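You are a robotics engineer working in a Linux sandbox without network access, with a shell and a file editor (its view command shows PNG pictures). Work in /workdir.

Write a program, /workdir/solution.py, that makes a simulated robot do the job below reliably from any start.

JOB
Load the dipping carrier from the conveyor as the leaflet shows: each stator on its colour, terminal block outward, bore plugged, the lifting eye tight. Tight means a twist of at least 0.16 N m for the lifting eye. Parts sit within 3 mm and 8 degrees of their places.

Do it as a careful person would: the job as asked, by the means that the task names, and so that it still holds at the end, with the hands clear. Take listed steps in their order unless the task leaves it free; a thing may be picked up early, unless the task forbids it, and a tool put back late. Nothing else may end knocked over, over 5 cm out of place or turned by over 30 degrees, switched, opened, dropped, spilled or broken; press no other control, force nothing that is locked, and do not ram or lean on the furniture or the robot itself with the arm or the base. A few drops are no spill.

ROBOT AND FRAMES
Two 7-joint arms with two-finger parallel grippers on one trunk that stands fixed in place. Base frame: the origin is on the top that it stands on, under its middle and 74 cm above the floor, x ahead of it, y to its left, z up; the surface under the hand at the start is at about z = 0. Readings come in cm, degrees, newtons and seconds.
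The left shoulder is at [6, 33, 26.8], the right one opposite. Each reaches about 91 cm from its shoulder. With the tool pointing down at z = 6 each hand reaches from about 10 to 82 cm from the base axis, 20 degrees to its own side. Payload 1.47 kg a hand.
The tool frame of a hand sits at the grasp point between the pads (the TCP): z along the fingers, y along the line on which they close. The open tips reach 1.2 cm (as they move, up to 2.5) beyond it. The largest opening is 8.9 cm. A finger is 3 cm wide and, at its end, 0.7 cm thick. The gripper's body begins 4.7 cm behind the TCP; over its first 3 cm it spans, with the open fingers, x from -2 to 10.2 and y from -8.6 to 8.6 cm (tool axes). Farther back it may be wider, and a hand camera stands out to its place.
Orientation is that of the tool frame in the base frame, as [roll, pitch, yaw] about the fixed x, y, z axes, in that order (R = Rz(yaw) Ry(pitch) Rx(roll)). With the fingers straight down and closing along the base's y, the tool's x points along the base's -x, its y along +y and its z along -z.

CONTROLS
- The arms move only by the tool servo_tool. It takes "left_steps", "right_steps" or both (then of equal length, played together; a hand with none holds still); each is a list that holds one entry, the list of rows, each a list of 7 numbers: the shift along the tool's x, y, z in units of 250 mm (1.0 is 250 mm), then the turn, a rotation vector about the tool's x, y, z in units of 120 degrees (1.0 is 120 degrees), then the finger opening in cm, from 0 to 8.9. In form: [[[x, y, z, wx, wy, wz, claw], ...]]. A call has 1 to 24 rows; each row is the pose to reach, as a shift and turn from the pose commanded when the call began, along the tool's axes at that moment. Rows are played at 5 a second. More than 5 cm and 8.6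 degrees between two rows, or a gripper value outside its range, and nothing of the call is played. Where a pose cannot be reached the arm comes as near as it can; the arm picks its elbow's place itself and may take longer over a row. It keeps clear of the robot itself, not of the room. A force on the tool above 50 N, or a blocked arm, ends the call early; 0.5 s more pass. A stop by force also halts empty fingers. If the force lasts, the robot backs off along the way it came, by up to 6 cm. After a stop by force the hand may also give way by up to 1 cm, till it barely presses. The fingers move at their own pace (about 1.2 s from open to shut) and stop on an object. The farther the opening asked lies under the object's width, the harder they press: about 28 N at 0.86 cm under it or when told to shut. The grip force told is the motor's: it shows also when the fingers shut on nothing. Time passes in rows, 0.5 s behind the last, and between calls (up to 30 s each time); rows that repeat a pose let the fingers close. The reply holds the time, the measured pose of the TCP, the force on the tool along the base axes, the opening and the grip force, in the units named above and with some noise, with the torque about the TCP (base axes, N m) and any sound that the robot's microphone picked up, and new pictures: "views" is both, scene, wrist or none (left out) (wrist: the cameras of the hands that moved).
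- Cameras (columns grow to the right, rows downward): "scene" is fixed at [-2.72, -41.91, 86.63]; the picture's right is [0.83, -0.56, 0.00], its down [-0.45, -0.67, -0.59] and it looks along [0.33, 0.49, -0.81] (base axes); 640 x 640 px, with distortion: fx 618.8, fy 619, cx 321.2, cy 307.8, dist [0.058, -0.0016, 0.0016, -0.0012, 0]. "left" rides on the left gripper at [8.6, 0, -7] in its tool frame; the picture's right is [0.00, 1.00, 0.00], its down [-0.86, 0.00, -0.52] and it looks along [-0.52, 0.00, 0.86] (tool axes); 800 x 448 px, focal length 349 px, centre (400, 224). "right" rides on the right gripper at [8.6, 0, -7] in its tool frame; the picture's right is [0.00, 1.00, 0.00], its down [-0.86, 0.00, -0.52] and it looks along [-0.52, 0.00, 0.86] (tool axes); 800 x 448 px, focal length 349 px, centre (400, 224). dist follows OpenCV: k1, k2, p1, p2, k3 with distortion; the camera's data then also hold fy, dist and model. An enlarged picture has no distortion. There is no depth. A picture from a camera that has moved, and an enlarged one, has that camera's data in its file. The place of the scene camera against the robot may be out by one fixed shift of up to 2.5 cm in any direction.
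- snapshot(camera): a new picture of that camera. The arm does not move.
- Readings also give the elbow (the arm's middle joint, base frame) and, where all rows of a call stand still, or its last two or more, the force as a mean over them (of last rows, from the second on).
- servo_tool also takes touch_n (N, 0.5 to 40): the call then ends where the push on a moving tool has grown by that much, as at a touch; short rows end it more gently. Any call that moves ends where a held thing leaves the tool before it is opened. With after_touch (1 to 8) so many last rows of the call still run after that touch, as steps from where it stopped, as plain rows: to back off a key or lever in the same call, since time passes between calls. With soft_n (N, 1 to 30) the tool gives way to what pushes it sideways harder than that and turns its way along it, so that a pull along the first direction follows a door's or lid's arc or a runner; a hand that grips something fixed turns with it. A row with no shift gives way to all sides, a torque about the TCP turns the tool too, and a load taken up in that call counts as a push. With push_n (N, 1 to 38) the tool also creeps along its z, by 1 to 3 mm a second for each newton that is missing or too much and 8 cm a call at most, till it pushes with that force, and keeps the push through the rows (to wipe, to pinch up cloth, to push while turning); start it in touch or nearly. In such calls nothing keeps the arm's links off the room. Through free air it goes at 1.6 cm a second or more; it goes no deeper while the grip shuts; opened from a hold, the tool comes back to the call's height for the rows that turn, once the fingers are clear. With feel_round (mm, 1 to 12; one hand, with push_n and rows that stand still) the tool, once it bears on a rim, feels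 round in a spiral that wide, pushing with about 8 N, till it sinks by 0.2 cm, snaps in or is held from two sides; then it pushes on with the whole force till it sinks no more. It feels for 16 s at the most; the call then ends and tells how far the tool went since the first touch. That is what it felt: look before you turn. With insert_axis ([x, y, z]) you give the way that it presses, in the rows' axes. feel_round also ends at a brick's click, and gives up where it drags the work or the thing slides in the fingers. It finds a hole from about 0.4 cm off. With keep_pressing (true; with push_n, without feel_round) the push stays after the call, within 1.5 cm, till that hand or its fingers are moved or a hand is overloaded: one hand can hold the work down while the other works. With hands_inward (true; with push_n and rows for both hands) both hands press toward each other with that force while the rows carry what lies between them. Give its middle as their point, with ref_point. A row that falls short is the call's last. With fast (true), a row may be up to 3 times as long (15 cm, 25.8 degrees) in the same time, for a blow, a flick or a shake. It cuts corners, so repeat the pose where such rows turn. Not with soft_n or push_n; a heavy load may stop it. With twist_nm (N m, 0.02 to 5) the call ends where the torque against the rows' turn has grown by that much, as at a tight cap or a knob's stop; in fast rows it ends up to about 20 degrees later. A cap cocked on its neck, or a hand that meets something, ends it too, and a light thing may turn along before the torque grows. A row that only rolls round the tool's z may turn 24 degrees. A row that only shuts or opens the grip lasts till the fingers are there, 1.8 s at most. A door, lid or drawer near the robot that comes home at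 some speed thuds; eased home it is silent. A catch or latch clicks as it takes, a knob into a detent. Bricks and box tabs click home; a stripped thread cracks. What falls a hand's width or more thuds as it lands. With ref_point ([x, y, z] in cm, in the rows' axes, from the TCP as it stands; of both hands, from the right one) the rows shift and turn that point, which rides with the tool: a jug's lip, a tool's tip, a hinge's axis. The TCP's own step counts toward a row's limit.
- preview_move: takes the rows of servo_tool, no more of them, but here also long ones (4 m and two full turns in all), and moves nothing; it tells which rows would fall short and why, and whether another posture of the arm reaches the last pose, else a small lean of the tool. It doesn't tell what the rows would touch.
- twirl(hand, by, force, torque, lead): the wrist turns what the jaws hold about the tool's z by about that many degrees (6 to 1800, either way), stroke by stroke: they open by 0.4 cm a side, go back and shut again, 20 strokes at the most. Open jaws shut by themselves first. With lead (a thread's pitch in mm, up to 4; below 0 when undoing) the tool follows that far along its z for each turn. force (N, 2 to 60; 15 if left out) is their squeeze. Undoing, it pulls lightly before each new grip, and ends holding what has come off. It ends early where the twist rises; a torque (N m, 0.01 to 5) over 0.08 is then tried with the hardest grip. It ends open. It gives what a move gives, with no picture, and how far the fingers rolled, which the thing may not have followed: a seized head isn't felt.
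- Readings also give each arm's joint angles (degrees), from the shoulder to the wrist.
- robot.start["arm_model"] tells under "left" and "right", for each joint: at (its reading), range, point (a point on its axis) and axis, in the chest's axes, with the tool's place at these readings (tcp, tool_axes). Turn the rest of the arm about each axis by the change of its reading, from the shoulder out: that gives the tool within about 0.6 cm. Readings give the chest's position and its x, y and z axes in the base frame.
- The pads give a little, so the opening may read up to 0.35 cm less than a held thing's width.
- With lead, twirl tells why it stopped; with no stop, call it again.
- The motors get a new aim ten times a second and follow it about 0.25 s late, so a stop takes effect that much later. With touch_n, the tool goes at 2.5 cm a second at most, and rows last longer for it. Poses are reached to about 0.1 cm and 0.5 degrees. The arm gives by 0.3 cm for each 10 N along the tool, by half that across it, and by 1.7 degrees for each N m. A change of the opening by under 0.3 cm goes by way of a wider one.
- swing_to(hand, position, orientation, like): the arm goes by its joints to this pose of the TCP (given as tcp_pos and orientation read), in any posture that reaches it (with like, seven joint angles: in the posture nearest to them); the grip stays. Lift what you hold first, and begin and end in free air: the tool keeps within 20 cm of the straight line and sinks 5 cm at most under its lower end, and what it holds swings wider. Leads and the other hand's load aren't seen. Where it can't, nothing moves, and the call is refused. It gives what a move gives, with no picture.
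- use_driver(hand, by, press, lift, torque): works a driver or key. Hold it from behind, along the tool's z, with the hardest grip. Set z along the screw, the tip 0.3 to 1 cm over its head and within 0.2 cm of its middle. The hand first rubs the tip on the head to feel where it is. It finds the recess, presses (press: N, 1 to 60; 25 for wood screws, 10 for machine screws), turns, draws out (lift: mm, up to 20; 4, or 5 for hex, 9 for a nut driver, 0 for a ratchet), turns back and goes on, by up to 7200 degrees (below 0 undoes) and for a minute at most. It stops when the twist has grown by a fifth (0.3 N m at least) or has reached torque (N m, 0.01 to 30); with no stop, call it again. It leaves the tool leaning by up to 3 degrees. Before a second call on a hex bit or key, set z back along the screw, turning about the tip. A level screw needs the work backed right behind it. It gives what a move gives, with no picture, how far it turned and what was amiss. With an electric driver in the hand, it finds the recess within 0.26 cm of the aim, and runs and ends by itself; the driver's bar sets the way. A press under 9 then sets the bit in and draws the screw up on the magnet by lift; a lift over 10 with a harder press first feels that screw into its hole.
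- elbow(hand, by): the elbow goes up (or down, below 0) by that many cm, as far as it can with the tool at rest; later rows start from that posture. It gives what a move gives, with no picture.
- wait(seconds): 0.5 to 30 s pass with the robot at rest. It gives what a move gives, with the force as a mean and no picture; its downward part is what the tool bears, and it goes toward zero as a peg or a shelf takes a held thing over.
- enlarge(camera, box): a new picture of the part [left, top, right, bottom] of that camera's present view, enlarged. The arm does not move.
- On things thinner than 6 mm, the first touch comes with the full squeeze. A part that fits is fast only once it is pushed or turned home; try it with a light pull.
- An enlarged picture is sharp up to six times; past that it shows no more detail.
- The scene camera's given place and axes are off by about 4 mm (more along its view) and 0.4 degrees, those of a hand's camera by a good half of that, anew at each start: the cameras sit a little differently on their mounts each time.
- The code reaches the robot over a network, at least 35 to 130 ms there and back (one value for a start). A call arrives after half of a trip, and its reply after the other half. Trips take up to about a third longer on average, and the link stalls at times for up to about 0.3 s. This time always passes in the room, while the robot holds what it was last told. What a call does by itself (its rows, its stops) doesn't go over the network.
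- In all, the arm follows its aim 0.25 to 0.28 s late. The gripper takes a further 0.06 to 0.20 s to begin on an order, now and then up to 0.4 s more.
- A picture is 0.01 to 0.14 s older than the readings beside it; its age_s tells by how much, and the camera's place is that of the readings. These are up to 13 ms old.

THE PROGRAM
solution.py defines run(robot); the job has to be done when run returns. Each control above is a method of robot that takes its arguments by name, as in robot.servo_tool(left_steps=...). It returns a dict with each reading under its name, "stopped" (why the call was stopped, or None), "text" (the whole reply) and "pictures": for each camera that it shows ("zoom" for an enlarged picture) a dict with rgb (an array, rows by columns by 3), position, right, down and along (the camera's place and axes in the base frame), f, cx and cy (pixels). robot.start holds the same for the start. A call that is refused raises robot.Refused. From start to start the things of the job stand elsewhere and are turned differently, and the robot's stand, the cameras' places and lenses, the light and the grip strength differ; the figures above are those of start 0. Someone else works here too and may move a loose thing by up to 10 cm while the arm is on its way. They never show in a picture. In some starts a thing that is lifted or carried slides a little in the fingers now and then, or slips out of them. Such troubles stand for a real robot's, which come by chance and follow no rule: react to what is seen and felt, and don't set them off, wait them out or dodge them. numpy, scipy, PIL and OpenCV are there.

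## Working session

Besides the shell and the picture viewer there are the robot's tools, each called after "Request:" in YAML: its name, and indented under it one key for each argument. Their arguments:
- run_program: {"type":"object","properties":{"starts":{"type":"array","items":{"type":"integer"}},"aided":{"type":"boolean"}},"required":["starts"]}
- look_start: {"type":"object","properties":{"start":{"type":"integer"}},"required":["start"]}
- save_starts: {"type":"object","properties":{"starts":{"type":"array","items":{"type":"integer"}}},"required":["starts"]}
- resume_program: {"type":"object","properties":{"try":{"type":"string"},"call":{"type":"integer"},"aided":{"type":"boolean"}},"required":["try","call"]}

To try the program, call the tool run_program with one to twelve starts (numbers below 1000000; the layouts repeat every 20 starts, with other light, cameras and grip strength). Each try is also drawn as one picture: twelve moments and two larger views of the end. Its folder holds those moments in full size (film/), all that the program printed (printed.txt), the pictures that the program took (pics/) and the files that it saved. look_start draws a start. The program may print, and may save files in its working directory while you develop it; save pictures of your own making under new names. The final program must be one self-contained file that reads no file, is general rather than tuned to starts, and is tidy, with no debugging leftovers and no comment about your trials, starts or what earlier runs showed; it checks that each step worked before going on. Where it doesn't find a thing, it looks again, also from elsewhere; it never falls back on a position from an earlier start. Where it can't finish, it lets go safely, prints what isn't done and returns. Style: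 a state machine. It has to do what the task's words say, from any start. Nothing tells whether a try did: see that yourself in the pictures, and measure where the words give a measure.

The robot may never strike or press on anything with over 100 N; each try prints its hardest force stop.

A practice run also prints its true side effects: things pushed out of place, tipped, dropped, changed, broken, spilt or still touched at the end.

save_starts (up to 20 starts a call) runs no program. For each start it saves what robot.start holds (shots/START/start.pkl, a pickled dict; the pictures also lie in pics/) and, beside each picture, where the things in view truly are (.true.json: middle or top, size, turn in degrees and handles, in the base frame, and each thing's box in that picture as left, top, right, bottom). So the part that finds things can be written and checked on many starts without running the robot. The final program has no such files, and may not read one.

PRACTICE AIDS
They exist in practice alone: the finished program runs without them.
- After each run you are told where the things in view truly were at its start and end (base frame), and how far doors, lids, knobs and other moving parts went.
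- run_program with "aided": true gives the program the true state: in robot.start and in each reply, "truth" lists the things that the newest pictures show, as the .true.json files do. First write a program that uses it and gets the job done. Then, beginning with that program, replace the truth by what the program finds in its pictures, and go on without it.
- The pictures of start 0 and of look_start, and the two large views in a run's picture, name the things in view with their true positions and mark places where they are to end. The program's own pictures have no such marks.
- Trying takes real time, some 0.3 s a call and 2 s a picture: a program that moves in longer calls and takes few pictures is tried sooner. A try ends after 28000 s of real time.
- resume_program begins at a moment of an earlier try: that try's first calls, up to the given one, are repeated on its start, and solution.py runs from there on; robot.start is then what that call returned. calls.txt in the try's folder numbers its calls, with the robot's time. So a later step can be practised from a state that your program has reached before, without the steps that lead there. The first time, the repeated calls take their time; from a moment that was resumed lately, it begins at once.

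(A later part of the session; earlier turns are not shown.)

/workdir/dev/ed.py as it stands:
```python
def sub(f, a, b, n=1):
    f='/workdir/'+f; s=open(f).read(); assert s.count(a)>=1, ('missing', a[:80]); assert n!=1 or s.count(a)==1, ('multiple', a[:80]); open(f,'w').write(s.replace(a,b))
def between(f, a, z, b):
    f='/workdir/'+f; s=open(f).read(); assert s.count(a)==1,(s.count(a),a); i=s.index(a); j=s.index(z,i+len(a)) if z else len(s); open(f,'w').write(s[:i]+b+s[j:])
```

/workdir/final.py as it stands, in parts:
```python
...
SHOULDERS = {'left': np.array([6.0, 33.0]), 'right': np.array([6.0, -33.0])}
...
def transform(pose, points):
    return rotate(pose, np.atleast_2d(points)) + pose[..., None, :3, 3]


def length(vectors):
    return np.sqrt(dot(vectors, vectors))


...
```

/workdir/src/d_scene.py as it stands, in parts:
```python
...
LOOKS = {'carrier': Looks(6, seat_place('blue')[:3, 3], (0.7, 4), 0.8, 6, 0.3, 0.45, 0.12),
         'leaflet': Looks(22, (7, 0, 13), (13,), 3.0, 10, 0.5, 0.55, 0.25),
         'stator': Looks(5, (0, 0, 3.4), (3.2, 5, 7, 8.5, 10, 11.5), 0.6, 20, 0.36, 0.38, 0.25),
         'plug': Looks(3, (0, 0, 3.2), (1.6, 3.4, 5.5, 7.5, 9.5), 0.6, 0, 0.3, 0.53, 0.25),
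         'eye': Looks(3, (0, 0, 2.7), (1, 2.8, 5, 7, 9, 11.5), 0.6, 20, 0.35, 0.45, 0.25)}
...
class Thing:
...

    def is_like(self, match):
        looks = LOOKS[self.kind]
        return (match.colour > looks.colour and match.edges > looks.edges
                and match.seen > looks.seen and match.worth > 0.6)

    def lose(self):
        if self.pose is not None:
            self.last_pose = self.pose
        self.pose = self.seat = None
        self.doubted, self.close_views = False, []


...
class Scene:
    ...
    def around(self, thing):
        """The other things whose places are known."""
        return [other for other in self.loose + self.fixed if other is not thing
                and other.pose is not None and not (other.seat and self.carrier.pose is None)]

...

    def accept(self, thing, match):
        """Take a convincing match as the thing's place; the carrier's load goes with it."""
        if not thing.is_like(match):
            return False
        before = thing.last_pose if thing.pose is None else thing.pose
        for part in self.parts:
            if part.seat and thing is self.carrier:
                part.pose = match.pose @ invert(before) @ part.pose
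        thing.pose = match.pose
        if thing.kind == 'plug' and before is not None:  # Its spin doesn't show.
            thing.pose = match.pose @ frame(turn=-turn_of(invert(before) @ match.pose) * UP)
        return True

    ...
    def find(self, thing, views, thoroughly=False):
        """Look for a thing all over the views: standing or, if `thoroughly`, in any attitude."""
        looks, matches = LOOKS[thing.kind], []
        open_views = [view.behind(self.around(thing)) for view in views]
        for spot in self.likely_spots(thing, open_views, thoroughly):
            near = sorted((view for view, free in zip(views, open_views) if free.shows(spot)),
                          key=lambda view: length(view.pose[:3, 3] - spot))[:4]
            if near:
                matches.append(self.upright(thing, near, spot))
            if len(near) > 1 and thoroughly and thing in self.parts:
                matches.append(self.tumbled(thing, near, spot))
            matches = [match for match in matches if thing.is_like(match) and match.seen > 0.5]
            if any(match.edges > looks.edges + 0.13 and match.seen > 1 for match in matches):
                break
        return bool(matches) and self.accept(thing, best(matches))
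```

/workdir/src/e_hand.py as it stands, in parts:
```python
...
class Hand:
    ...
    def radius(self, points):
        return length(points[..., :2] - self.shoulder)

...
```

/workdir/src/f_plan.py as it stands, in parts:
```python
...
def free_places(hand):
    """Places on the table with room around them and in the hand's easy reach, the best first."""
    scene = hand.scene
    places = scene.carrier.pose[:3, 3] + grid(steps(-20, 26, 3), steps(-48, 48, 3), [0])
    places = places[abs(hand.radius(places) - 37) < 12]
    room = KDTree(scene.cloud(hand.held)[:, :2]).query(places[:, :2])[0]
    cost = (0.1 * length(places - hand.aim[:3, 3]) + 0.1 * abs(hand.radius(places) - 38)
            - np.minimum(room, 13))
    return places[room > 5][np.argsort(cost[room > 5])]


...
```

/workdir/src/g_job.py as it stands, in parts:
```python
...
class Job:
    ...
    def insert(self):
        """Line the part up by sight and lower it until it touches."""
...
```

```bash
cd /workdir && awk '/^\[9 /,/^\[27 /; /^\[73 /,/^\[100 /; /^\[107 /,/^\[179 /; /^\[338/,/^\[413/' runs/017_start1/log.txt | grep -v elbow | cut -c1-170
```

```text
[9 t1204 cpu11] SET_ASIDE plug blue
      stop: stopped in row 7 (left hand): the force on the tool changed by as much as was asked; the commanded pose now li [44.57, 39.4, 8.42] [0.4, 0.2, 0.0]
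    view 2 left [43.81 42.14 17.53] yaw 125 lean 8 J [ 13 -15 -29 141   0  50 110]
    view 3 left [47.29 40.85 17.42] yaw 11 lean 8 J [ 25   0 -36 124   0  63   0]
    view 4 left [44.59 38.27 17.46] yaw -104 lean 8 J [ 34 -16 -37 140 -22  53 -93]
    ok plug (45.07,40.40,0.00) yaw -167.2 tilt 0.0 c0.91 e0.83 s3.0 | err [-0.02 -0.   -0.02] yaw 59.0 tilt 0
[24 t1230 cpu13] APPROACH plug blue
[27 t1241 cpu18] APPROACH green stator blue
[73 t1321 cpu35] SET_ASIDE green stator blue
      preview: left hand would fall short: row 6, 7, 8 (row 6: the arm would meet the other arm; short by 0.9 cm and 2.0 degrees; another posture of the arm reaches the l
      preview: left hand would fall short: row 6, 7, 8 (row 6: the arm would meet the other arm; short by 1.0 cm and 1.0 degrees; another posture of the arm reaches the l
      preview: left hand would fall short: row 6 (row 6: the arm would meet the other arm; short by 0.7 cm and 2.0 degrees; another posture of the arm reaches the last po
      preview: left hand would fall short: row 6, 7 (row 6: the arm would meet the other arm; short by 3.4 cm and 12.0 degrees; another posture of the arm reaches the las
      preview: left hand would fall short: row 6, 7 (row 6: the arm would meet the other arm; short by 4.7 cm and 22.0 degrees; another posture of the arm reaches the las
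      preview: left hand would fall short: row 7 (row 7: the arm would meet the other arm; short by 9.1 cm and 0.0 degrees; another posture of the arm reaches the last po
      stop: stopped in row 8 (left hand): the force on the tool changed by as much as was asked; the commanded pose now li [10.62, -14.54, 3.97] [1.1, 0.4, -2.2]
    view 13 right [  9.25 -14.21  17.17] yaw -171 lean 8 J [  73  -68   16  172    7   72 -112]
    view 14 right [ 12.04 -11.79  17.07] yaw 74 lean 8 J [ 35 -52  36 159  26  76 -26]
    view 15 right [ 13.16 -15.39  17.11] yaw -40 lean 8 J [ 17 -77  34 169  40  90  64]
    ok green stator (11.37,-13.92,0.00) yaw -139.8 tilt 0.0 c0.63 e0.60 s3.0 | err [-0.03 -0.01 -0.02] yaw -139.0 tilt 0
[98 t1365 cpu40] APPROACH plug green
[100 t1372 cpu45] APPROACH plug green
[107 t1394 cpu49] SET_ASIDE plug green
      stop: stopped in row 7 (left hand): the force on the tool changed by as much as was asked; the commanded pose now li [41.5, 51.44, 7.93] [-0.4, 0.5, -0.7]
    view 17 left [39.91 52.81 17.43] yaw 142 lean 8 J [-30 -12  -4 140   8  50 103]
    view 18 left [43.5  52.55 17.53] yaw 28 lean 8 J [-21   1  -7 124   0  63   0]
    view 19 left [41.64 49.31 17.49] yaw -88 lean 8 J [ -13  -13   -8  141  -12   50 -100]
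    ok plug (41.51,51.48,0.00) yaw -149.8 tilt 0.0 c0.90 e0.82 s3.0 | err [ 0.01 -0.02 -0.02] yaw -1.0 tilt 0
[122 t1421 cpu51] APPROACH plug green
[125 t1432 cpu55] APPROACH red stator green
    view 20 left [18.04  9.78 10.74] yaw -45 lean 0 J [ 47 -33  18 167  14  46   8]
    ok red stator (18.12,9.69,0.70) yaw 135.2 tilt 0.0 c0.73 e0.69 s0.9 | err [ 0.02 -0.01 -0.02] yaw 135.0 tilt 0
[129 t1442 cpu57] PICK red stator green
    grasp left purpose 1 cost 0.01 width 5.4 open 7.3 pitch 0 lean 0 wrist 18
[133 t1450 cpu57] SET_ASIDE red stator green
      stop: stopped in row 2 (left hand): the force on the tool changed by as much as was asked; the commanded pose now li [38.77, 33.55, 6.42] [0.1, 1.0, -2.5]
    view 21 left [38.06 35.55 19.53] yaw 116 lean 8 J [-15 -30   6 151  13  57  99]
    view 22 left [41.27 33.59 19.53] yaw 1 lean 8 J [  3 -14  -4 136  -1  66   1]
    view 23 left [38.   31.53 19.5 ] yaw -114 lean 8 J [ 20 -30 -12 151 -16  58 -96]
    ok red stator (38.58,33.45,0.00) yaw -146.2 tilt 0.0 c0.67 e0.65 s3.0 | err [-0.01 -0.05 -0.02] yaw -146.0 tilt 0
[148 t1475 cpu61] APPROACH plug red
[151 t1487 cpu64] DISLODGE plug red
      stop: stopped in row 14 (left hand): the force on the tool changed by as much as was asked; the commanded pose now l [23.15, 9.17, 5.96] [-0.3, -0.9, 0.1]
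[157 t1508 cpu67] SEARCH plug red
    LOSE plug (22.15,12.43,1.89) yaw -31.2 tilt 88.3 | err [ 1.33  6.87 -0.1 ] yaw 148.0 tilt 90
    view 24 left [16.65 12.75 26.47] yaw -159 lean 8 J [ 57 -53   9 152   0  80 -96]
    view 25 left [29.65  9.97 26.43] yaw -44 lean 8 J [ 19 -23  21 131   8  79  -8]
    view 26 left [26.64 22.93 26.33] yaw 71 lean 8 J [ -9 -55  18 151  23  86  70]
    ok plug (45.12,40.39,-0.00) yaw 175.1 tilt 0.0 c0.94 e0.82 s1.6 | err [ 0.03 -0.01 -0.03] yaw 59.0 tilt 0
    view 27 left [43.94 42.21 17.55] yaw 126 lean 8 J [-38 -14  20 140  16  52  98]
    view 28 left [47.27 40.83 17.48] yaw 11 lean 8 J [-28   0  18 124   0  63   0]
    view 29 left [44.64 38.33 17.46] yaw -104 lean 8 J [ -21  -14   16  141   -5   50 -106]
    ok plug (45.06,40.40,0.00) yaw -33.1 tilt 0.0 c0.93 e0.79 s1.7 | err [-0.05  0.   -0.02] yaw 59.0 tilt 0
[175 t1544 cpu78] APPROACH red stator red
    view 30 left [38.6  33.45  9.96] yaw 34 lean 0 J [-34 -18  35 156  16  40  22]
    ok red stator (38.57,33.42,0.00) yaw -146.6 tilt 0.0 c0.74 e0.70 s1.0 | err [-0.02 -0.07 -0.02] yaw -146.0 tilt 0
[179 t1552 cpu78] PICK red stator red
[338 t1859 cpu103] APPROACH plug yellow
    view 61 left [45.11 40.33 13.93] yaw 16 lean 0 J [ -6  -6  -4 140   0  47   5]
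    NO plug (41.64,41.09,0.00) yaw -59.5 tilt 0.0 c0.00 e0.03 s1.0 | err [  0.14 -10.4   -0.02] yaw -1.0 tilt 0
    LOSE plug (45.06,40.40,0.00) yaw -59.5 tilt 0.0 | err [  3.56 -11.1   -0.02] yaw -1.0 tilt 0
[344 t1872 cpu104] SEARCH plug yellow
    LOSE plug None 
    view 62 left [40.56 46.65 26.54] yaw 126 lean 8 J [-24 -22  -2 133   8  68  97]
    view 63 left [52.75 41.72 26.61] yaw 11 lean 8 J [-10   6   0 102   0  80   0]
    view 64 left [43.06 32.77 26.51] yaw -104 lean 8 J [  3 -22   2 133  -8  68 -97]
    view 65 left [30.08 49.97 33.07] yaw 10 lean 22 J [-34 -54  -6 148   6  66 -30]
    view 66 left [37.94 27.77 32.98] yaw 0 lean 22 J [-20 -54  22 146  21  64  -9]
    view 67 left [21.94 14.81 32.92] yaw -25 lean 15 J [  0 -73  26 146  28  89 -10]
    view 68 left [29.96  5.95 32.94] yaw -50 lean 25 J [  3 -53  31 143  38  64 -32]
    view 69 left [47.86 29.92 33.1 ] yaw -0 lean 25 J [-31 -36  29 136  23  52 -13]
    view 70 left [46.03 54.02 33.03] yaw 20 lean 25 J [-47 -25  15 132  15  48 -20]
    view 71 left [13.93 59.95 32.98] yaw 80 lean 15 J [-76 -53   3 145   1  72   6]
    view 72 left [13.94  8.11 32.88] yaw -80 lean 10 J [  6 -70  31 140  38  99 -52]
      preview: right hand would fall short: row 14, 15, 16 (row 14: the arm is stretched; short by 4.7 cm and 7.0 degrees; no clear posture reaches the last pose from her
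      preview: right hand would fall short: row 13, 14, 15, 16, 17 (row 13: the arm is stretched; short by 1.8 cm and 1.0 degrees; no clear posture reaches the last pose 
      preview: right hand would fall short: row 13, 14, 15, 16 (row 13: the arm is stretched; short by 1.3 cm and 2.0 degrees; no clear posture reaches the last pose from
      preview: right hand would fall short: row 13, 14, 15, 16, 17 (row 13: the arm is stretched; short by 2.7 cm and 2.0 degrees; no clear posture reaches the last pose 
      preview: right hand would fall short: row 13, 14, 15, 16 (row 13: the arm is stretched; short by 7.1 cm and 10.0 degrees; no clear posture reaches the last pose fro
      preview: right hand would fall short: row 13, 14, 15, 16, 17 (row 13: the arm is stretched; short by 4.0 cm and 3.0 degrees; no clear posture reaches the last pose 
      preview: right hand would fall short: row 13, 14, 15, 16, 17 (row 13: the arm is stretched; short by 6.2 cm and 2.0 degrees; no clear posture reaches the last pose 
      preview: right hand would fall short: row 13, 14, 15, 16, 17 (row 13: the arm is stretched; short by 6.2 cm and 2.0 degrees; no clear posture reaches the last pose 
      preview: right hand would fall short: row 13, 14, 15, 16, 17 (row 13: the arm is stretched; short by 6.2 cm and 2.0 degrees; no clear posture reaches the last pose 
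      preview: right hand would fall short: row 13, 14, 15, 16, 17 (row 13: the arm is stretched; short by 6.2 cm and 2.0 degrees; no clear posture reaches the last pose 
      preview: right hand would fall short: row 13, 14, 15, 16, 17 (row 13: the arm is stretched; short by 5.4 cm and 2.0 degrees; no clear posture reaches the last pose 
      preview: right hand would fall short: row 13, 14, 15, 16, 17 (row 13: the arm is stretched; short by 5.4 cm and 2.0 degrees; no clear posture reaches the last pose 
      preview: right hand would fall short: row 14, 15, 16 (row 14: the arm is stretched; short by 5.2 cm and 5.0 degrees; no clear posture reaches the last pose from her
      preview: right hand would fall short: row 13, 14, 15, 16, 17 (row 13: the arm is stretched; short by 3.8 cm and 1.0 degrees; no clear posture reaches the last pose 
      preview: right hand would fall short: row 13, 14, 15, 16 (row 13: the arm is stretched; short by 2.2 cm and 2.0 degrees; no clear posture reaches the last pose from
      preview: right hand would fall short: row 13, 14, 15, 16, 17 (row 13: the arm is stretched; short by 3.6 cm and 1.0 degrees; no clear posture reaches the last pose 
      preview: right hand would fall short: row 12, 13, 14, 15, 16 (row 12: the arm is stretched; short by 1.4 cm and 1.0 degrees; no clear posture reaches the last pose 
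      preview: right hand would fall short: row 13, 14, 15, 16, 17 (row 13: the arm is stretched; short by 4.6 cm and 1.0 degrees; no clear posture reaches the last pose 
    ok plug (20.77,6.26,1.97) yaw -37.7 tilt 88.2 c0.93 e0.56 s3.1 | err [ 0.06 -0.04 -0.03] yaw 144.0 tilt 90
    view 73 left [20.68  8.73 16.07] yaw -170 lean 8 J [  34  -40   30  160   15   54 -120]
    view 74 left [24.2   7.36 16.08] yaw -55 lean 8 J [ 30 -21  24 146   9  61  -8]
    view 75 left [23.97 11.01 16.09] yaw 60 lean 8 J [ 34 -36  11 160  18  54  94]
    ok plug (20.81,6.28,1.91) yaw -35.4 tilt 87.5 c0.92 e0.55 s1.7 | err [ 0.08 -0.02 -0.04] yaw 144.0 tilt 90
[411 t2048 cpu216] APPROACH plug blue
[413 t2059 cpu223] APPROACH plug blue
```

```bash
cd /workdir && python3 - <<'E'
import sys; sys.path.insert(0,'dev')
from ed import *
d='src/d_scene.py'
between(d,"    def is_like(self, match):","    def lose(self):","")
sub(d,"""    def accept(self, thing, match):""","""    def convincing(self, thing, match):
        \"\"\"Whether a match is good enough, and isn't of another such thing already known.\"\"\"
        looks, middle = LOOKS[thing.kind], transform(match.pose, thing.shape.middle)[0]
        taken = any(other.kind == thing.kind and length(other.middle - middle) < 2
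                    for other in self.around(thing))
        return (match.colour > looks.colour and match.edges > looks.edges
                and match.seen > looks.seen and match.worth > 0.6 and not taken)

    def accept(self, thing, match):""")
sub(d,"if not thing.is_like(match):","if not self.convincing(thing, match):")
sub(d,"""            matches = [match for match in matches if thing.is_like(match) and match.seen > 0.5]""",
"""            matches = [m for m in matches if self.convincing(thing, m) and m.seen > 0.5]""")
sub('src/f_plan.py',"""    places = places[abs(hand.radius(places) - 37) < 12]
""","""    columns = np.min([length(places[:, :2] - column) for column in SHOULDERS.values()], 0)
    places = places[(columns > 26) & (hand.radius(places) < 49)]
""")
E
grep -n "is_like" src/*.py dev/*.py | cut -c1-120; ./build.sh dev/wrap.py; cat dev/x_drop.py dev/x_off.py dev/x_mix.py
```

```text
dev/final_012.py:657:    def is_like(self, match):
dev/final_012.py:726:        if not thing.is_like(match):
dev/final_012.py:811:            matches = [match for match in matches if thing.is_like(match) and match.seen > 0.5]
1732 lines

_DONE = set()
def _setup(job):
    R = np.random.default_rng(int(abs(job.robot.start['left_force'][0] * 1e3 + job.robot.start['pictures']['left']['rgb'].sum())) % 2**31)
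    todo = {job.scene.parts[i] for i in range(9) if R.random() < _PD[job.scene.parts[i].kind]}
    of = Hand.follow
    def follow(h, way):
        p = h.held
        if p in todo:
            todo.discard(p); poses = line([h.aim, *way], 2.5); n = R.integers(1, len(poses) + 1)
            if n > 2: h.play(poses[:n - 2])
            rest = (poses[max(n - 2, 0):] + poses[-1:] * 5)[:6]; rows = h.rows(rest)
            for r in rows[f'{h.side}_steps'][0][:4]: r[6] = h.width + 1.0
            print('    TESTDROP', p.name, poses[n - 1][:3, 3])
            h.readings = h.robot.servo_tool(**rows); h.aim = h.tool; h.play([h.aim] * 4)
            way = way[-1:]
        of(h, way)
    Hand.follow = follow
_PD = dict(stator=0.4, plug=0.7, eye=1.0)

_om = mounting_tools; _R = np.random.default_rng(5); _OFF = {}
def mounting_tools(hand, goal):
    k = id(hand.held); first = _G['job'].tries[hand.held] == 1
    if k not in _OFF: _OFF[k] = _R.uniform(.2, .45) * toward(_R.uniform(0, 360)); print('    OFFSET', _OFF[k])
    return _om(hand, shifted(goal, _OFF[k] * first))

_sd = _setup; _mt = mounting_tools; mounting_tools = _om
def _setup(job):
    global mounting_tools
    import os
    if os.getcwd().rstrip('/').endswith(('start25', 'start39')) or _MIXOFF(job): mounting_tools = _mt
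    else: _sd(job)
def _MIXOFF(job): return any('carrier' in t['name'] and t['centre'][0] > 30 for t in job.robot.start['truth'])
```

Request:
run_program:
  starts: [13,14,15,17,18,26,30,32]
  aided: true

```text
start 13: the program ran to its end; ended at 638 s after 351 calls; force stops 0; side effects: none; picture: runs/018_start13/film.png
truly, at the start (base frame, cm): blue-banded stator middle [25.0, 26.5, 9.4], turned 90.0 degrees; red-banded stator middle [25.0, 35.4, 9.4], turned -90.0 degrees; green-banded stator middle [25.0, 44.2, 9.4], turned 0.0 degrees; yellow-banded stator middle [25.0, 53.1, 9.4], turned -180.0 degrees; masking plug middle [28.0, -27.1, 3.6], turned -123.0 degrees; masking plug middle [23.1, -17.1, 3.6], turned -158.0 degrees; masking plug middle [25.0, -37.7, 3.6], turned -177.0 degrees; lifting eye middle [40.4, -22.1, 2.8], turned 34.0 degrees; leaflet middle [50.6, 15.3, 13.3], turned -97.0 degrees; small pallet middle [25.0, 26.5, 6.8], turned -90.0 degrees; small pallet middle [25.0, 35.4, 6.8], turned -90.0 degrees; dipping carrier middle [23.0, 5.0, 5.0], turned -90.0 degrees; small pallet middle [25.0, 44.2, 6.8], turned -90.0 degrees; small pallet middle [25.0, 53.1, 6.8], turned -90.0 degrees
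truly, at the end (base frame, cm): blue-banded stator middle [27.9, 0.1, 3.8], turned -45.0 degrees; red-banded stator middle [18.1, 9.7, 3.8], turned 135.0 degrees; green-banded stator middle [27.8, 9.7, 3.8], turned 45.0 degrees; yellow-banded stator middle [18.3, 0.1, 3.8], turned -136.0 degrees; masking plug middle [18.3, 0.1, 4.3], turned -83.0 degrees; masking plug middle [27.8, 9.8, 4.3], turned -146.0 degrees; masking plug middle [27.9, 0.1, 4.3], turned -4.0 degrees; masking plug middle [18.1, 9.6, 4.3], turned 142.0 degrees; lifting eye middle [23.0, 5.0, 11.6], turned 112.0 degrees; small pallet middle [24.9, 53.0, 6.8], turned -90.0 degrees; small pallet middle [25.0, 44.2, 6.8], turned -90.0 degrees; small pallet middle [24.9, 35.3, 6.8], turned -90.0 degrees; small pallet middle [25.0, 26.5, 6.8], turned -90.0 degrees
The blue stator has slid in the fingers.
carry: the plug has left the fingers
The carrier is loaded.

start 14: the program ran to its end; ended at 699 s after 390 calls; force stops 0; side effects: none; picture: runs/018_start14/film.png
truly, at the start (base frame, cm): blue-banded stator middle [35.0, 11.5, 9.4], turned 90.0 degrees; red-banded stator middle [35.0, 20.4, 9.4], turned -90.0 degrees; green-banded stator middle [35.0, 29.2, 9.4], turned 0.0 degrees; yellow-banded stator middle [35.0, 38.1, 9.4], turned -180.0 degrees; masking plug middle [49.9, -31.6, 3.6], turned -172.0 degrees; masking plug middle [16.5, -37.2, 3.6], turned 166.0 degrees; masking plug middle [33.5, -26.0, 3.6], turned -140.0 degrees; masking plug middle [20.0, -26.1, 3.6], turned -64.0 degrees; lifting eye middle [26.5, -32.5, 2.8], turned -16.0 degrees; small pallet middle [35.0, 11.5, 6.8], turned -90.0 degrees; leaflet middle [64.9, -2.6, 13.3], turned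 -93.0 degrees; small pallet middle [35.0, 20.4, 6.8], turned -90.0 degrees; dipping carrier middle [33.0, -10.0, 5.0], turned -90.0 degrees; small pallet middle [35.0, 29.2, 6.8], turned -90.0 degrees; small pallet middle [35.0, 38.1, 6.8], turned -90.0 degrees
truly, at the end (base frame, cm): blue-banded stator middle [37.9, -14.9, 3.8], turned -45.0 degrees; red-banded stator middle [28.2, -5.2, 3.8], turned 135.0 degrees; green-banded stator middle [37.8, -5.2, 3.8], turned 45.0 degrees; yellow-banded stator middle [28.2, -14.8, 3.8], turned -135.0 degrees; masking plug middle [28.2, -14.8, 4.3], turned -128.0 degrees; masking plug middle [37.9, -14.9, 4.3], turned 147.0 degrees; masking plug middle [28.2, -5.2, 4.3], turned -15.0 degrees; masking plug middle [37.8, -5.3, 4.3], turned -52.0 degrees; lifting eye middle [33.0, -10.0, 11.6], turned 112.0 degrees; small pallet middle [35.0, 38.1, 6.8], turned -90.0 degrees; small pallet middle [35.0, 29.2, 6.8], turned -90.0 degrees; small pallet middle [35.0, 20.4, 6.8], turned -90.0 degrees
carry: the blue stator has left the fingers
set_aside: the blue stator has left the fingers
insert: the plug has left the fingers
The plug has slid in the fingers.
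The carrier is loaded.

start 15: the program ran to its end; ended at 553 s after 321 calls; force stops 0; side effects: none; picture: runs/018_start15/film.png
truly, at the start (base frame, cm): blue-banded stator middle [35.0, 21.5, 9.4], turned 90.0 degrees; red-banded stator middle [35.0, 30.4, 9.4], turned -90.0 degrees; green-banded stator middle [35.0, 39.2, 9.4], turned 0.0 degrees; yellow-banded stator middle [35.0, 48.1, 9.4], turned -180.0 degrees; masking plug middle [39.4, -16.5, 3.6], turned 143.0 degrees; masking plug middle [29.6, -21.3, 3.6], turned 151.0 degrees; masking plug middle [27.9, -34.8, 3.6], turned -113.0 degrees; masking plug middle [13.6, -15.0, 3.6], turned 108.0 degrees; lifting eye middle [22.0, -33.2, 2.8], turned -111.0 degrees; small pallet middle [35.0, 21.5, 6.8], turned -90.0 degrees; small pallet middle [35.0, 30.4, 6.8], turned -90.0 degrees; dipping carrier middle [33.0, 0.0, 5.0], turned -90.0 degrees; small pallet middle [35.0, 39.2, 6.8], turned -90.0 degrees; leaflet middle [61.5, 1.1, 13.3], turned -103.0 degrees; small pallet middle [35.0, 48.1, 6.8], turned -90.0 degrees
truly, at the end (base frame, cm): blue-banded stator middle [37.9, -4.8, 3.8], turned -46.0 degrees; red-banded stator middle [28.3, 4.8, 3.8], turned 135.0 degrees; green-banded stator middle [37.9, 4.9, 3.8], turned 45.0 degrees; yellow-banded stator middle [28.2, -4.7, 3.8], turned -136.0 degrees; masking plug middle [28.3, 4.8, 4.3], turned -103.0 degrees; masking plug middle [38.0, 4.9, 4.3], turned 167.0 degrees; masking plug middle [28.2, -4.8, 4.3], turned -71.0 degrees; masking plug middle [38.0, -4.7, 4.3], turned -12.0 degrees; lifting eye middle [33.0, 0.0, 11.6], turned -72.0 degrees; small pallet middle [34.8, 48.0, 6.8], turned -90.0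 degrees; small pallet middle [35.0, 39.2, 6.8], turned -90.0 degrees; small pallet middle [35.0, 30.4, 6.8], turned -90.0 degrees; small pallet middle [35.0, 21.5, 6.8], turned -90.0 degrees
The carrier is loaded.

start 17: the program ran to its end; ended at 554 s after 317 calls; force stops 0; side effects: none; picture: runs/018_start17/film.png
truly, at the start (base frame, cm): blue-banded stator middle [35.0, 31.5, 9.4], turned 90.0 degrees; red-banded stator middle [35.0, 40.4, 9.4], turned -90.0 degrees; green-banded stator middle [35.0, 49.2, 9.4], turned 0.0 degrees; yellow-banded stator middle [35.0, 58.1, 9.4], turned -180.0 degrees; masking plug middle [31.4, -15.5, 3.6], turned 9.0 degrees; masking plug middle [56.2, -18.7, 3.6], turned 57.0 degrees; masking plug middle [13.3, -16.6, 3.6], turned -82.0 degrees; masking plug middle [19.1, -22.9, 3.6], turned -20.0 degrees; lifting eye middle [38.6, -7.2, 2.8], turned -59.0 degrees; small pallet middle [35.0, 40.4, 6.8], turned -90.0 degrees; small pallet middle [35.0, 31.5, 6.8], turned -90.0 degrees; small pallet middle [35.0, 49.2, 6.8], turned -90.0 degrees; dipping carrier middle [33.0, 10.0, 5.0], turned -90.0 degrees; small pallet middle [35.0, 58.1, 6.8], turned -90.0 degrees; leaflet middle [58.3, 16.2, 13.3], turned -93.0 degrees
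truly, at the end (base frame, cm): blue-banded stator middle [37.8, 5.1, 3.8], turned -45.0 degrees; red-banded stator middle [28.1, 14.7, 3.8], turned 135.0 degrees; green-banded stator middle [37.7, 14.8, 3.8], turned 43.0 degrees; yellow-banded stator middle [28.2, 5.3, 3.8], turned -134.0 degrees; masking plug middle [37.7, 14.8, 4.3], turned 14.0 degrees; masking plug middle [28.3, 5.3, 4.3], turned 85.0 degrees; masking plug middle [37.9, 5.1, 4.3], turned 78.0 degrees; lifting eye middle [33.0, 10.0, 11.6], turned -71.0 degrees; small pallet middle [34.9, 58.0, 6.8], turned -90.0 degrees; small pallet middle [35.0, 49.2, 6.8], turned -90.0 degrees; small pallet middle [35.0, 40.4, 6.8], turned -90.0 degrees
The yellow stator has slid in the fingers.
The carrier is loaded.

start 18: the program ran to its end; ended at 554 s after 307 calls; force stops 0; side effects: none; picture: runs/018_start18/film.png
truly, at the start (base frame, cm): blue-banded stator middle [35.0, 21.5, 9.4], turned 90.0 degrees; red-banded stator middle [35.0, 30.4, 9.4], turned -90.0 degrees; green-banded stator middle [35.0, 39.2, 9.4], turned 0.0 degrees; yellow-banded stator middle [35.0, 48.1, 9.4], turned -180.0 degrees; masking plug middle [20.5, -32.5, 3.6], turned -123.0 degrees; masking plug middle [41.4, -30.5, 3.6], turned 153.0 degrees; masking plug middle [52.9, -22.3, 3.6], turned -39.0 degrees; masking plug middle [24.7, -26.6, 3.6], turned 156.0 degrees; lifting eye middle [39.0, -22.4, 2.8], turned 1.0 degrees; small pallet middle [35.0, 21.5, 6.8], turned -90.0 degrees; leaflet middle [56.8, 12.3, 13.3], turned -93.0 degrees; small pallet middle [35.0, 30.4, 6.8], turned -90.0 degrees; dipping carrier middle [33.0, 0.0, 5.0], turned -90.0 degrees; small pallet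 middle [35.0, 39.2, 6.8], turned -90.0 degrees; small pallet middle [35.0, 48.1, 6.8], turned -90.0 degrees
truly, at the end (base frame, cm): blue-banded stator middle [37.8, -4.9, 3.8], turned -45.0 degrees; red-banded stator middle [28.2, 4.9, 3.8], turned 135.0 degrees; green-banded stator middle [37.8, 4.9, 3.8], turned 44.0 degrees; yellow-banded stator middle [28.3, -4.7, 3.8], turned -135.0 degrees; masking plug middle [37.8, -4.9, 4.3], turned -170.0 degrees; masking plug middle [28.3, -4.7, 4.3], turned -169.0 degrees; masking plug middle [28.3, 4.9, 4.3], turned 85.0 degrees; masking plug middle [37.8, 4.9, 4.3], turned -179.0 degrees; lifting eye middle [33.0, 0.0, 11.6], turned 108.0 degrees; small pallet middle [34.9, 48.0, 6.8], turned -90.0 degrees; small pallet middle [34.9, 39.2, 6.8], turned -90.0 degrees; small pallet middle [35.0, 30.4, 6.8], turned -90.0 degrees; small pallet middle [34.9, 21.6, 6.8], turned -90.0 degrees
The carrier is loaded.

start 26: the program ran to its end; ended at 547 s after 317 calls; force stops 0; side effects: none; picture: runs/018_start26/film.png
truly, at the start (base frame, cm): blue-banded stator middle [30.0, 16.5, 9.4], turned 90.0 degrees; red-banded stator middle [30.0, 25.4, 9.4], turned -90.0 degrees; green-banded stator middle [30.0, 34.2, 9.4], turned 0.0 degrees; yellow-banded stator middle [30.0, 43.1, 9.4], turned -180.0 degrees; masking plug middle [20.9, -33.1, 3.6], turned -25.0 degrees; masking plug middle [23.2, -24.1, 3.6], turned 87.0 degrees; masking plug middle [32.8, -21.7, 3.6], turned -8.0 degrees; masking plug middle [34.7, -30.0, 3.6], turned -133.0 degrees; lifting eye middle [9.3, -21.1, 2.8], turned 49.0 degrees; small pallet middle [30.0, 16.5, 6.8], turned -90.0 degrees; leaflet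 middle [53.4, 0.9, 13.3], turned -89.0 degrees; small pallet middle [30.0, 25.4, 6.8], turned -90.0 degrees; small pallet middle [30.0, 34.2, 6.8], turned -90.0 degrees; dipping carrier middle [28.0, -5.0, 5.0], turned -90.0 degrees; small pallet middle [30.0, 43.1, 6.8], turned -90.0 degrees
truly, at the end (base frame, cm): blue-banded stator middle [32.8, -9.9, 3.8], turned -45.0 degrees; red-banded stator middle [23.1, -0.3, 3.8], turned 135.0 degrees; green-banded stator middle [32.8, -0.2, 3.8], turned 45.0 degrees; yellow-banded stator middle [23.2, -9.8, 3.8], turned -135.0 degrees; masking plug middle [32.9, -9.9, 4.3], turned -62.0 degrees; masking plug middle [32.8, -0.2, 4.3], turned 109.0 degrees; masking plug middle [23.1, -0.3, 4.3], turned 99.0 degrees; masking plug middle [23.1, -9.8, 4.3], turned -92.0 degrees; lifting eye middle [28.0, -5.0, 11.6], turned 109.0 degrees; small pallet middle [29.9, 43.0, 6.8], turned -90.0 degrees; small pallet middle [30.0, 34.2, 6.8], turned -90.0 degrees; small pallet middle [30.0, 25.4, 6.8], turned -90.0 degrees
The carrier is loaded.

start 30: the program ran to its end; ended at 576 s after 337 calls; force stops 0; side effects: none; picture: runs/018_start30/film.png
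truly, at the start (base frame, cm): blue-banded stator middle [35.0, 21.5, 9.4], turned 90.0 degrees; red-banded stator middle [35.0, 30.4, 9.4], turned -90.0 degrees; green-banded stator middle [35.0, 39.2, 9.4], turned 0.0 degrees; yellow-banded stator middle [35.0, 48.1, 9.4], turned -180.0 degrees; masking plug middle [13.4, -15.5, 3.6], turned -45.0 degrees; masking plug middle [36.8, -34.7, 3.6], turned -16.0 degrees; masking plug middle [32.9, -18.9, 3.6], turned -103.0 degrees; lifting eye middle [46.2, -23.9, 2.8], turned -120.0 degrees; leaflet middle [56.5, 11.5, 13.3], turned -92.0 degrees; small pallet middle [35.0, 21.5, 6.8], turned -90.0 degrees; small pallet middle [35.0, 30.4, 6.8], turned -90.0 degrees; dipping carrier middle [33.0, 0.0, 5.0], turned -90.0 degrees; small pallet middle [35.0, 39.2, 6.8], turned -90.0 degrees; small pallet middle [35.0, 48.1, 6.8], turned -90.0 degrees
truly, at the end (base frame, cm): blue-banded stator middle [37.9, -4.9, 3.8], turned -45.0 degrees; red-banded stator middle [28.2, 4.8, 3.8], turned 135.0 degrees; green-banded stator middle [37.8, 4.9, 3.8], turned 46.0 degrees; yellow-banded stator middle [28.3, -4.7, 3.8], turned -135.0 degrees; masking plug middle [28.2, 4.7, 4.3], turned 8.0 degrees; masking plug middle [37.9, -4.9, 4.3], turned -156.0 degrees; masking plug middle [28.3, -4.7, 4.3], turned 33.0 degrees; masking plug middle [37.8, 4.8, 4.3], turned -95.0 degrees; lifting eye middle [33.0, 0.0, 11.6], turned -92.0 degrees; small pallet middle [35.0, 48.1, 6.8], turned -90.0 degrees; small pallet middle [35.0, 39.2, 6.8], turned -90.0 degrees; small pallet middle [35.0, 30.4, 6.8], turned -90.0 degrees; small pallet middle [35.0, 21.5, 6.8], turned -90.0 degrees
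The red stator has slid in the fingers.
The plug has slid in the fingers.
The lifting eye has slid in the fingers.
The lifting eye has not gone in.
The carrier is loaded.

start 32: the program ran to its end; ended at 856 s after 486 calls; force stops 0; side effects: none; picture: runs/018_start32/film.png
truly, at the start (base frame, cm): blue-banded stator middle [35.0, 21.5, 9.4], turned 90.0 degrees; red-banded stator middle [35.0, 30.4, 9.4], turned -90.0 degrees; green-banded stator middle [35.0, 39.2, 9.4], turned 0.0 degrees; yellow-banded stator middle [35.0, 48.1, 9.4], turned -180.0 degrees; masking plug middle [16.0, -8.0, 3.6], turned 24.0 degrees; masking plug middle [26.9, -18.9, 3.6], turned -99.0 degrees; masking plug middle [31.2, -34.2, 3.6], turned -46.0 degrees; masking plug middle [37.5, -28.6, 3.6], turned -86.0 degrees; small pallet middle [35.0, 21.5, 6.8], turned -90.0 degrees; small pallet middle [35.0, 30.4, 6.8], turned -90.0 degrees; leaflet middle [58.6, 5.7, 13.3], turned -82.0 degrees; dipping carrier middle [33.0, 0.0, 5.0], turned -90.0 degrees; small pallet middle [35.0, 39.2, 6.8], turned -90.0 degrees; small pallet middle [35.0, 48.1, 6.8], turned -90.0 degrees
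truly, at the end (base frame, cm): blue-banded stator middle [37.9, -4.9, 3.8], turned -45.0 degrees; red-banded stator middle [28.2, 4.8, 3.8], turned 129.0 degrees; green-banded stator middle [37.8, 4.8, 3.8], turned 45.0 degrees; yellow-banded stator middle [28.2, -4.7, 3.8], turned -135.0 degrees; masking plug middle [37.9, 4.8, 4.3], turned 0.0 degrees; masking plug middle [28.2, 4.8, 4.3], turned -7.0 degrees; masking plug middle [37.8, -4.9, 4.3], turned -89.0 degrees; masking plug middle [28.1, -4.7, 4.3], turned -54.0 degrees; lifting eye middle [33.0, 0.0, 11.6], turned 92.0 degrees; small pallet middle [35.0, 48.0, 6.8], turned -90.0 degrees; small pallet middle [34.9, 39.2, 6.8], turned -90.0 degrees; small pallet middle [35.0, 30.4, 6.8], turned -90.0 degrees; small pallet middle [34.9, 21.6, 6.8], turned -90.0 degrees
The red stator is nowhere in sight.
The red stator is nowhere in sight.
Not done: the red stator is not on its seat.
```

```bash
cd /workdir; grep -A14 'INSPECT' runs/018_start17/log.txt | grep plug | cut -c1-150; echo; awk '/APPROACH lifting/,/RUN_DOWN/' runs/018_start30/log.txt | grep -v -E 'elbow|view' | sed 's/the force on the tool changed by as much as was asked; the commanded pose now l//' | cut -c1-170 | head -50; echo; grep -E 'red stator|^\[.*(INSPECT|SEARCH|plug red)' runs/018_start32/log.txt | cut -c1-170
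```

```text
    ok plug (37.74,14.76,0.70) yaw 43.9 tilt 0.0 c0.88 e0.74 s1.8 | err [ 0.04 -0.04 -0.02] yaw 14.0 tilt 0
    ok plug (37.90,5.10,0.70) yaw -45.4 tilt 0.0 c0.83 e0.74 s1.7 | err [-0.01  0.01 -0.02] yaw 78.0 tilt 0
    ok plug (28.11,14.69,0.70) yaw 134.5 tilt 0.0 c0.81 e0.72 s1.5 | err [ 0.02 -0.01 -0.02] yaw -17.0 tilt 0
    ok plug (28.28,5.23,0.70) yaw -135.2 tilt 0.0 c0.77 e0.74 s1.4 | err [-0.02 -0.07 -0.02] yaw 85.0 tilt 0

[195 t327 cpu32] APPROACH lifting eye None
    ok lifting eye (46.15,-23.92,0.00) yaw 60.4 tilt 0.0 c0.59 e0.81 s1.0 | err [-0.06 -0.03 -0.07] yaw -120.0 tilt 0
[198 t331 cpu33] PICK lifting eye None
    grasp right purpose 0 cost 0.09 width 0.9 open 2.8 pitch 0 lean 0 wrist 48
[202 t338 cpu33] CARRY lifting eye None
[204 t343 cpu33] INSERT lifting eye None
The lifting eye has slid in the fingers.
    hold v46 lifting eye w0.87 used [ 0.07 -0.03  4.56] [-0.  0.  0.] TRUE shift [-0.64  0.03  2.04] yaw 179 tilt 21 (exp 1)
    ok carrier (32.98,-0.01,0.00) yaw 0.1 tilt 0.0 c0.70 e0.89 s0.4 | err [-0.02 -0.02 -0.05] yaw -90.0 tilt 0
    hold v47 lifting eye w0.87 used [0. 0. 0.] [ 0. -0. -0.] TRUE shift [-0.72  0.03 -2.55] yaw 180 tilt 20 (exp 0)
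    ok carrier (33.00,-0.00,0.00) yaw 0.0 tilt 0.0 c0.62 e0.91 s0.5 | err [ 0.   -0.   -0.05] yaw -90.0 tilt 0
The lifting eye has not gone in.
[210 t349 cpu34] SET_ASIDE lifting eye None
    ok lifting eye (41.71,-23.73,0.00) yaw -111.7 tilt 0.0 c0.74 e0.70 s3.0 | err [ 0.01 -0.01 -0.07] yaw -112.0 tilt 0
[224 t372 cpu36] APPROACH lifting eye None
    ok lifting eye (41.67,-23.75,0.00) yaw -111.5 tilt 0.0 c0.58 e0.80 s1.0 | err [-0.03 -0.04 -0.07] yaw -112.0 tilt 0
[228 t381 cpu36] PICK lifting eye None
    grasp right purpose 0 cost 0.11 width 0.9 open 2.8 pitch 0 lean 0 wrist 54
[232 t389 cpu36] CARRY lifting eye None
[234 t393 cpu36] INSERT lifting eye None
    hold v52 lifting eye w0.87 used [0. 0. 0.] [ 0. -0. -0.] TRUE shift [ 0.07 -0.   -0.05] yaw 0 tilt 0 (exp 0)
    ok carrier (32.98,0.00,0.00) yaw 0.0 tilt 0.0 c0.79 e0.89 s0.5 | err [-0.03  0.   -0.05] yaw -90.0 tilt 0
    hold v53 lifting eye w0.87 used [0. 0. 0.] [ 0. -0. -0.] TRUE shift [ 0.09 -0.01  0.03] yaw 0 tilt 0 (exp 0)
    ok carrier (33.01,0.01,0.00) yaw 0.0 tilt 0.0 c0.73 e0.89 s0.5 | err [ 0.    0.01 -0.05] yaw -90.0 tilt 0
      stop: stopped in row 4 (right hand):  [33.06, 0.0, 14.12] [0.1, 0.4, -0.8]
[239 t398 cpu37] START_THREAD lifting eye None
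      stop: stopped in row 4 (right hand):  [32.98, 0.07, 13.68] [-0.1, 0.2, -0.6]
[242 t405 cpu37] RUN_DOWN lifting eye None

    ok red stator (35.01,30.36,6.30) yaw -90.2 tilt 0.0 c0.65 e0.60 s3.9 | err [ 0.01 -0.03 -0.02] yaw -90.0 tilt 0
[67 t117 cpu19] APPROACH red stator red
    ok red stator (34.99,30.40,6.30) yaw -84.8 tilt 0.0 c0.67 e0.66 s1.0 | err [-0.01  0.   -0.02] yaw -90.0 tilt 0
[71 t124 cpu20] PICK red stator red
[75 t132 cpu20] CARRY red stator red
[78 t138 cpu20] INSERT red stator red
    hold v18 red stator w5.36 used [0. 0. 0.] [-0.  0.  0.] TRUE shift [-0.03  0.04 -0.  ] yaw -6 tilt 0 (exp 0)
    hold v19 red stator w5.36 used [0. 0. 0.] [-0.  0.  0.] TRUE shift [-0.06 -0.05  0.02] yaw -6 tilt 0 (exp 0)
[85 t149 cpu20] VERIFY red stator red
    ok red stator (28.18,4.78,0.70) yaw 129.0 tilt 0.0 c0.71 e0.74 s1.0 | err [-0.01 -0.02 -0.02] yaw 129.0 tilt 0
    ok red stator (28.15,4.79,0.70) yaw 129.2 tilt 0.0 c0.70 e0.67 s2.9 | err [-0.05 -0.01 -0.02] yaw 129.0 tilt 0
[152 t267 cpu29] APPROACH plug red
[155 t272 cpu31] PICK plug red
[159 t279 cpu31] CARRY plug red
[161 t284 cpu31] INSERT plug red
    ok red stator (28.12,4.78,0.70) yaw 129.3 tilt 0.0 c0.71 e0.56 s0.8 | err [-0.07 -0.02 -0.02] yaw 129.0 tilt 0
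    ok red stator (28.12,4.81,0.70) yaw 129.3 tilt 0.0 c0.68 e0.53 s0.7 | err [-0.08  0.01 -0.02] yaw 129.0 tilt 0
[168 t296 cpu31] VERIFY plug red
[328 t577 cpu40] INSPECT lifting eye None
    ok red stator (28.22,4.82,0.70) yaw 128.9 tilt 0.0 c0.73 e0.66 s2.1 | err [ 0.02  0.02 -0.02] yaw 129.0 tilt 0
    LOSE red stator (28.22,4.82,0.70) yaw 128.9 tilt 0.0 | err [ 0.02  0.02 -0.02] yaw 129.0 tilt 0
[337 t591 cpu43] SEARCH lifting eye None
    LOSE red stator None 
The red stator is nowhere in sight.
[411 t720 cpu77] SEARCH lifting eye None
    LOSE red stator None 
The red stator is nowhere in sight.
[483 t844 cpu101] SEARCH lifting eye None
Not done: the red stator is not on its seat.
```

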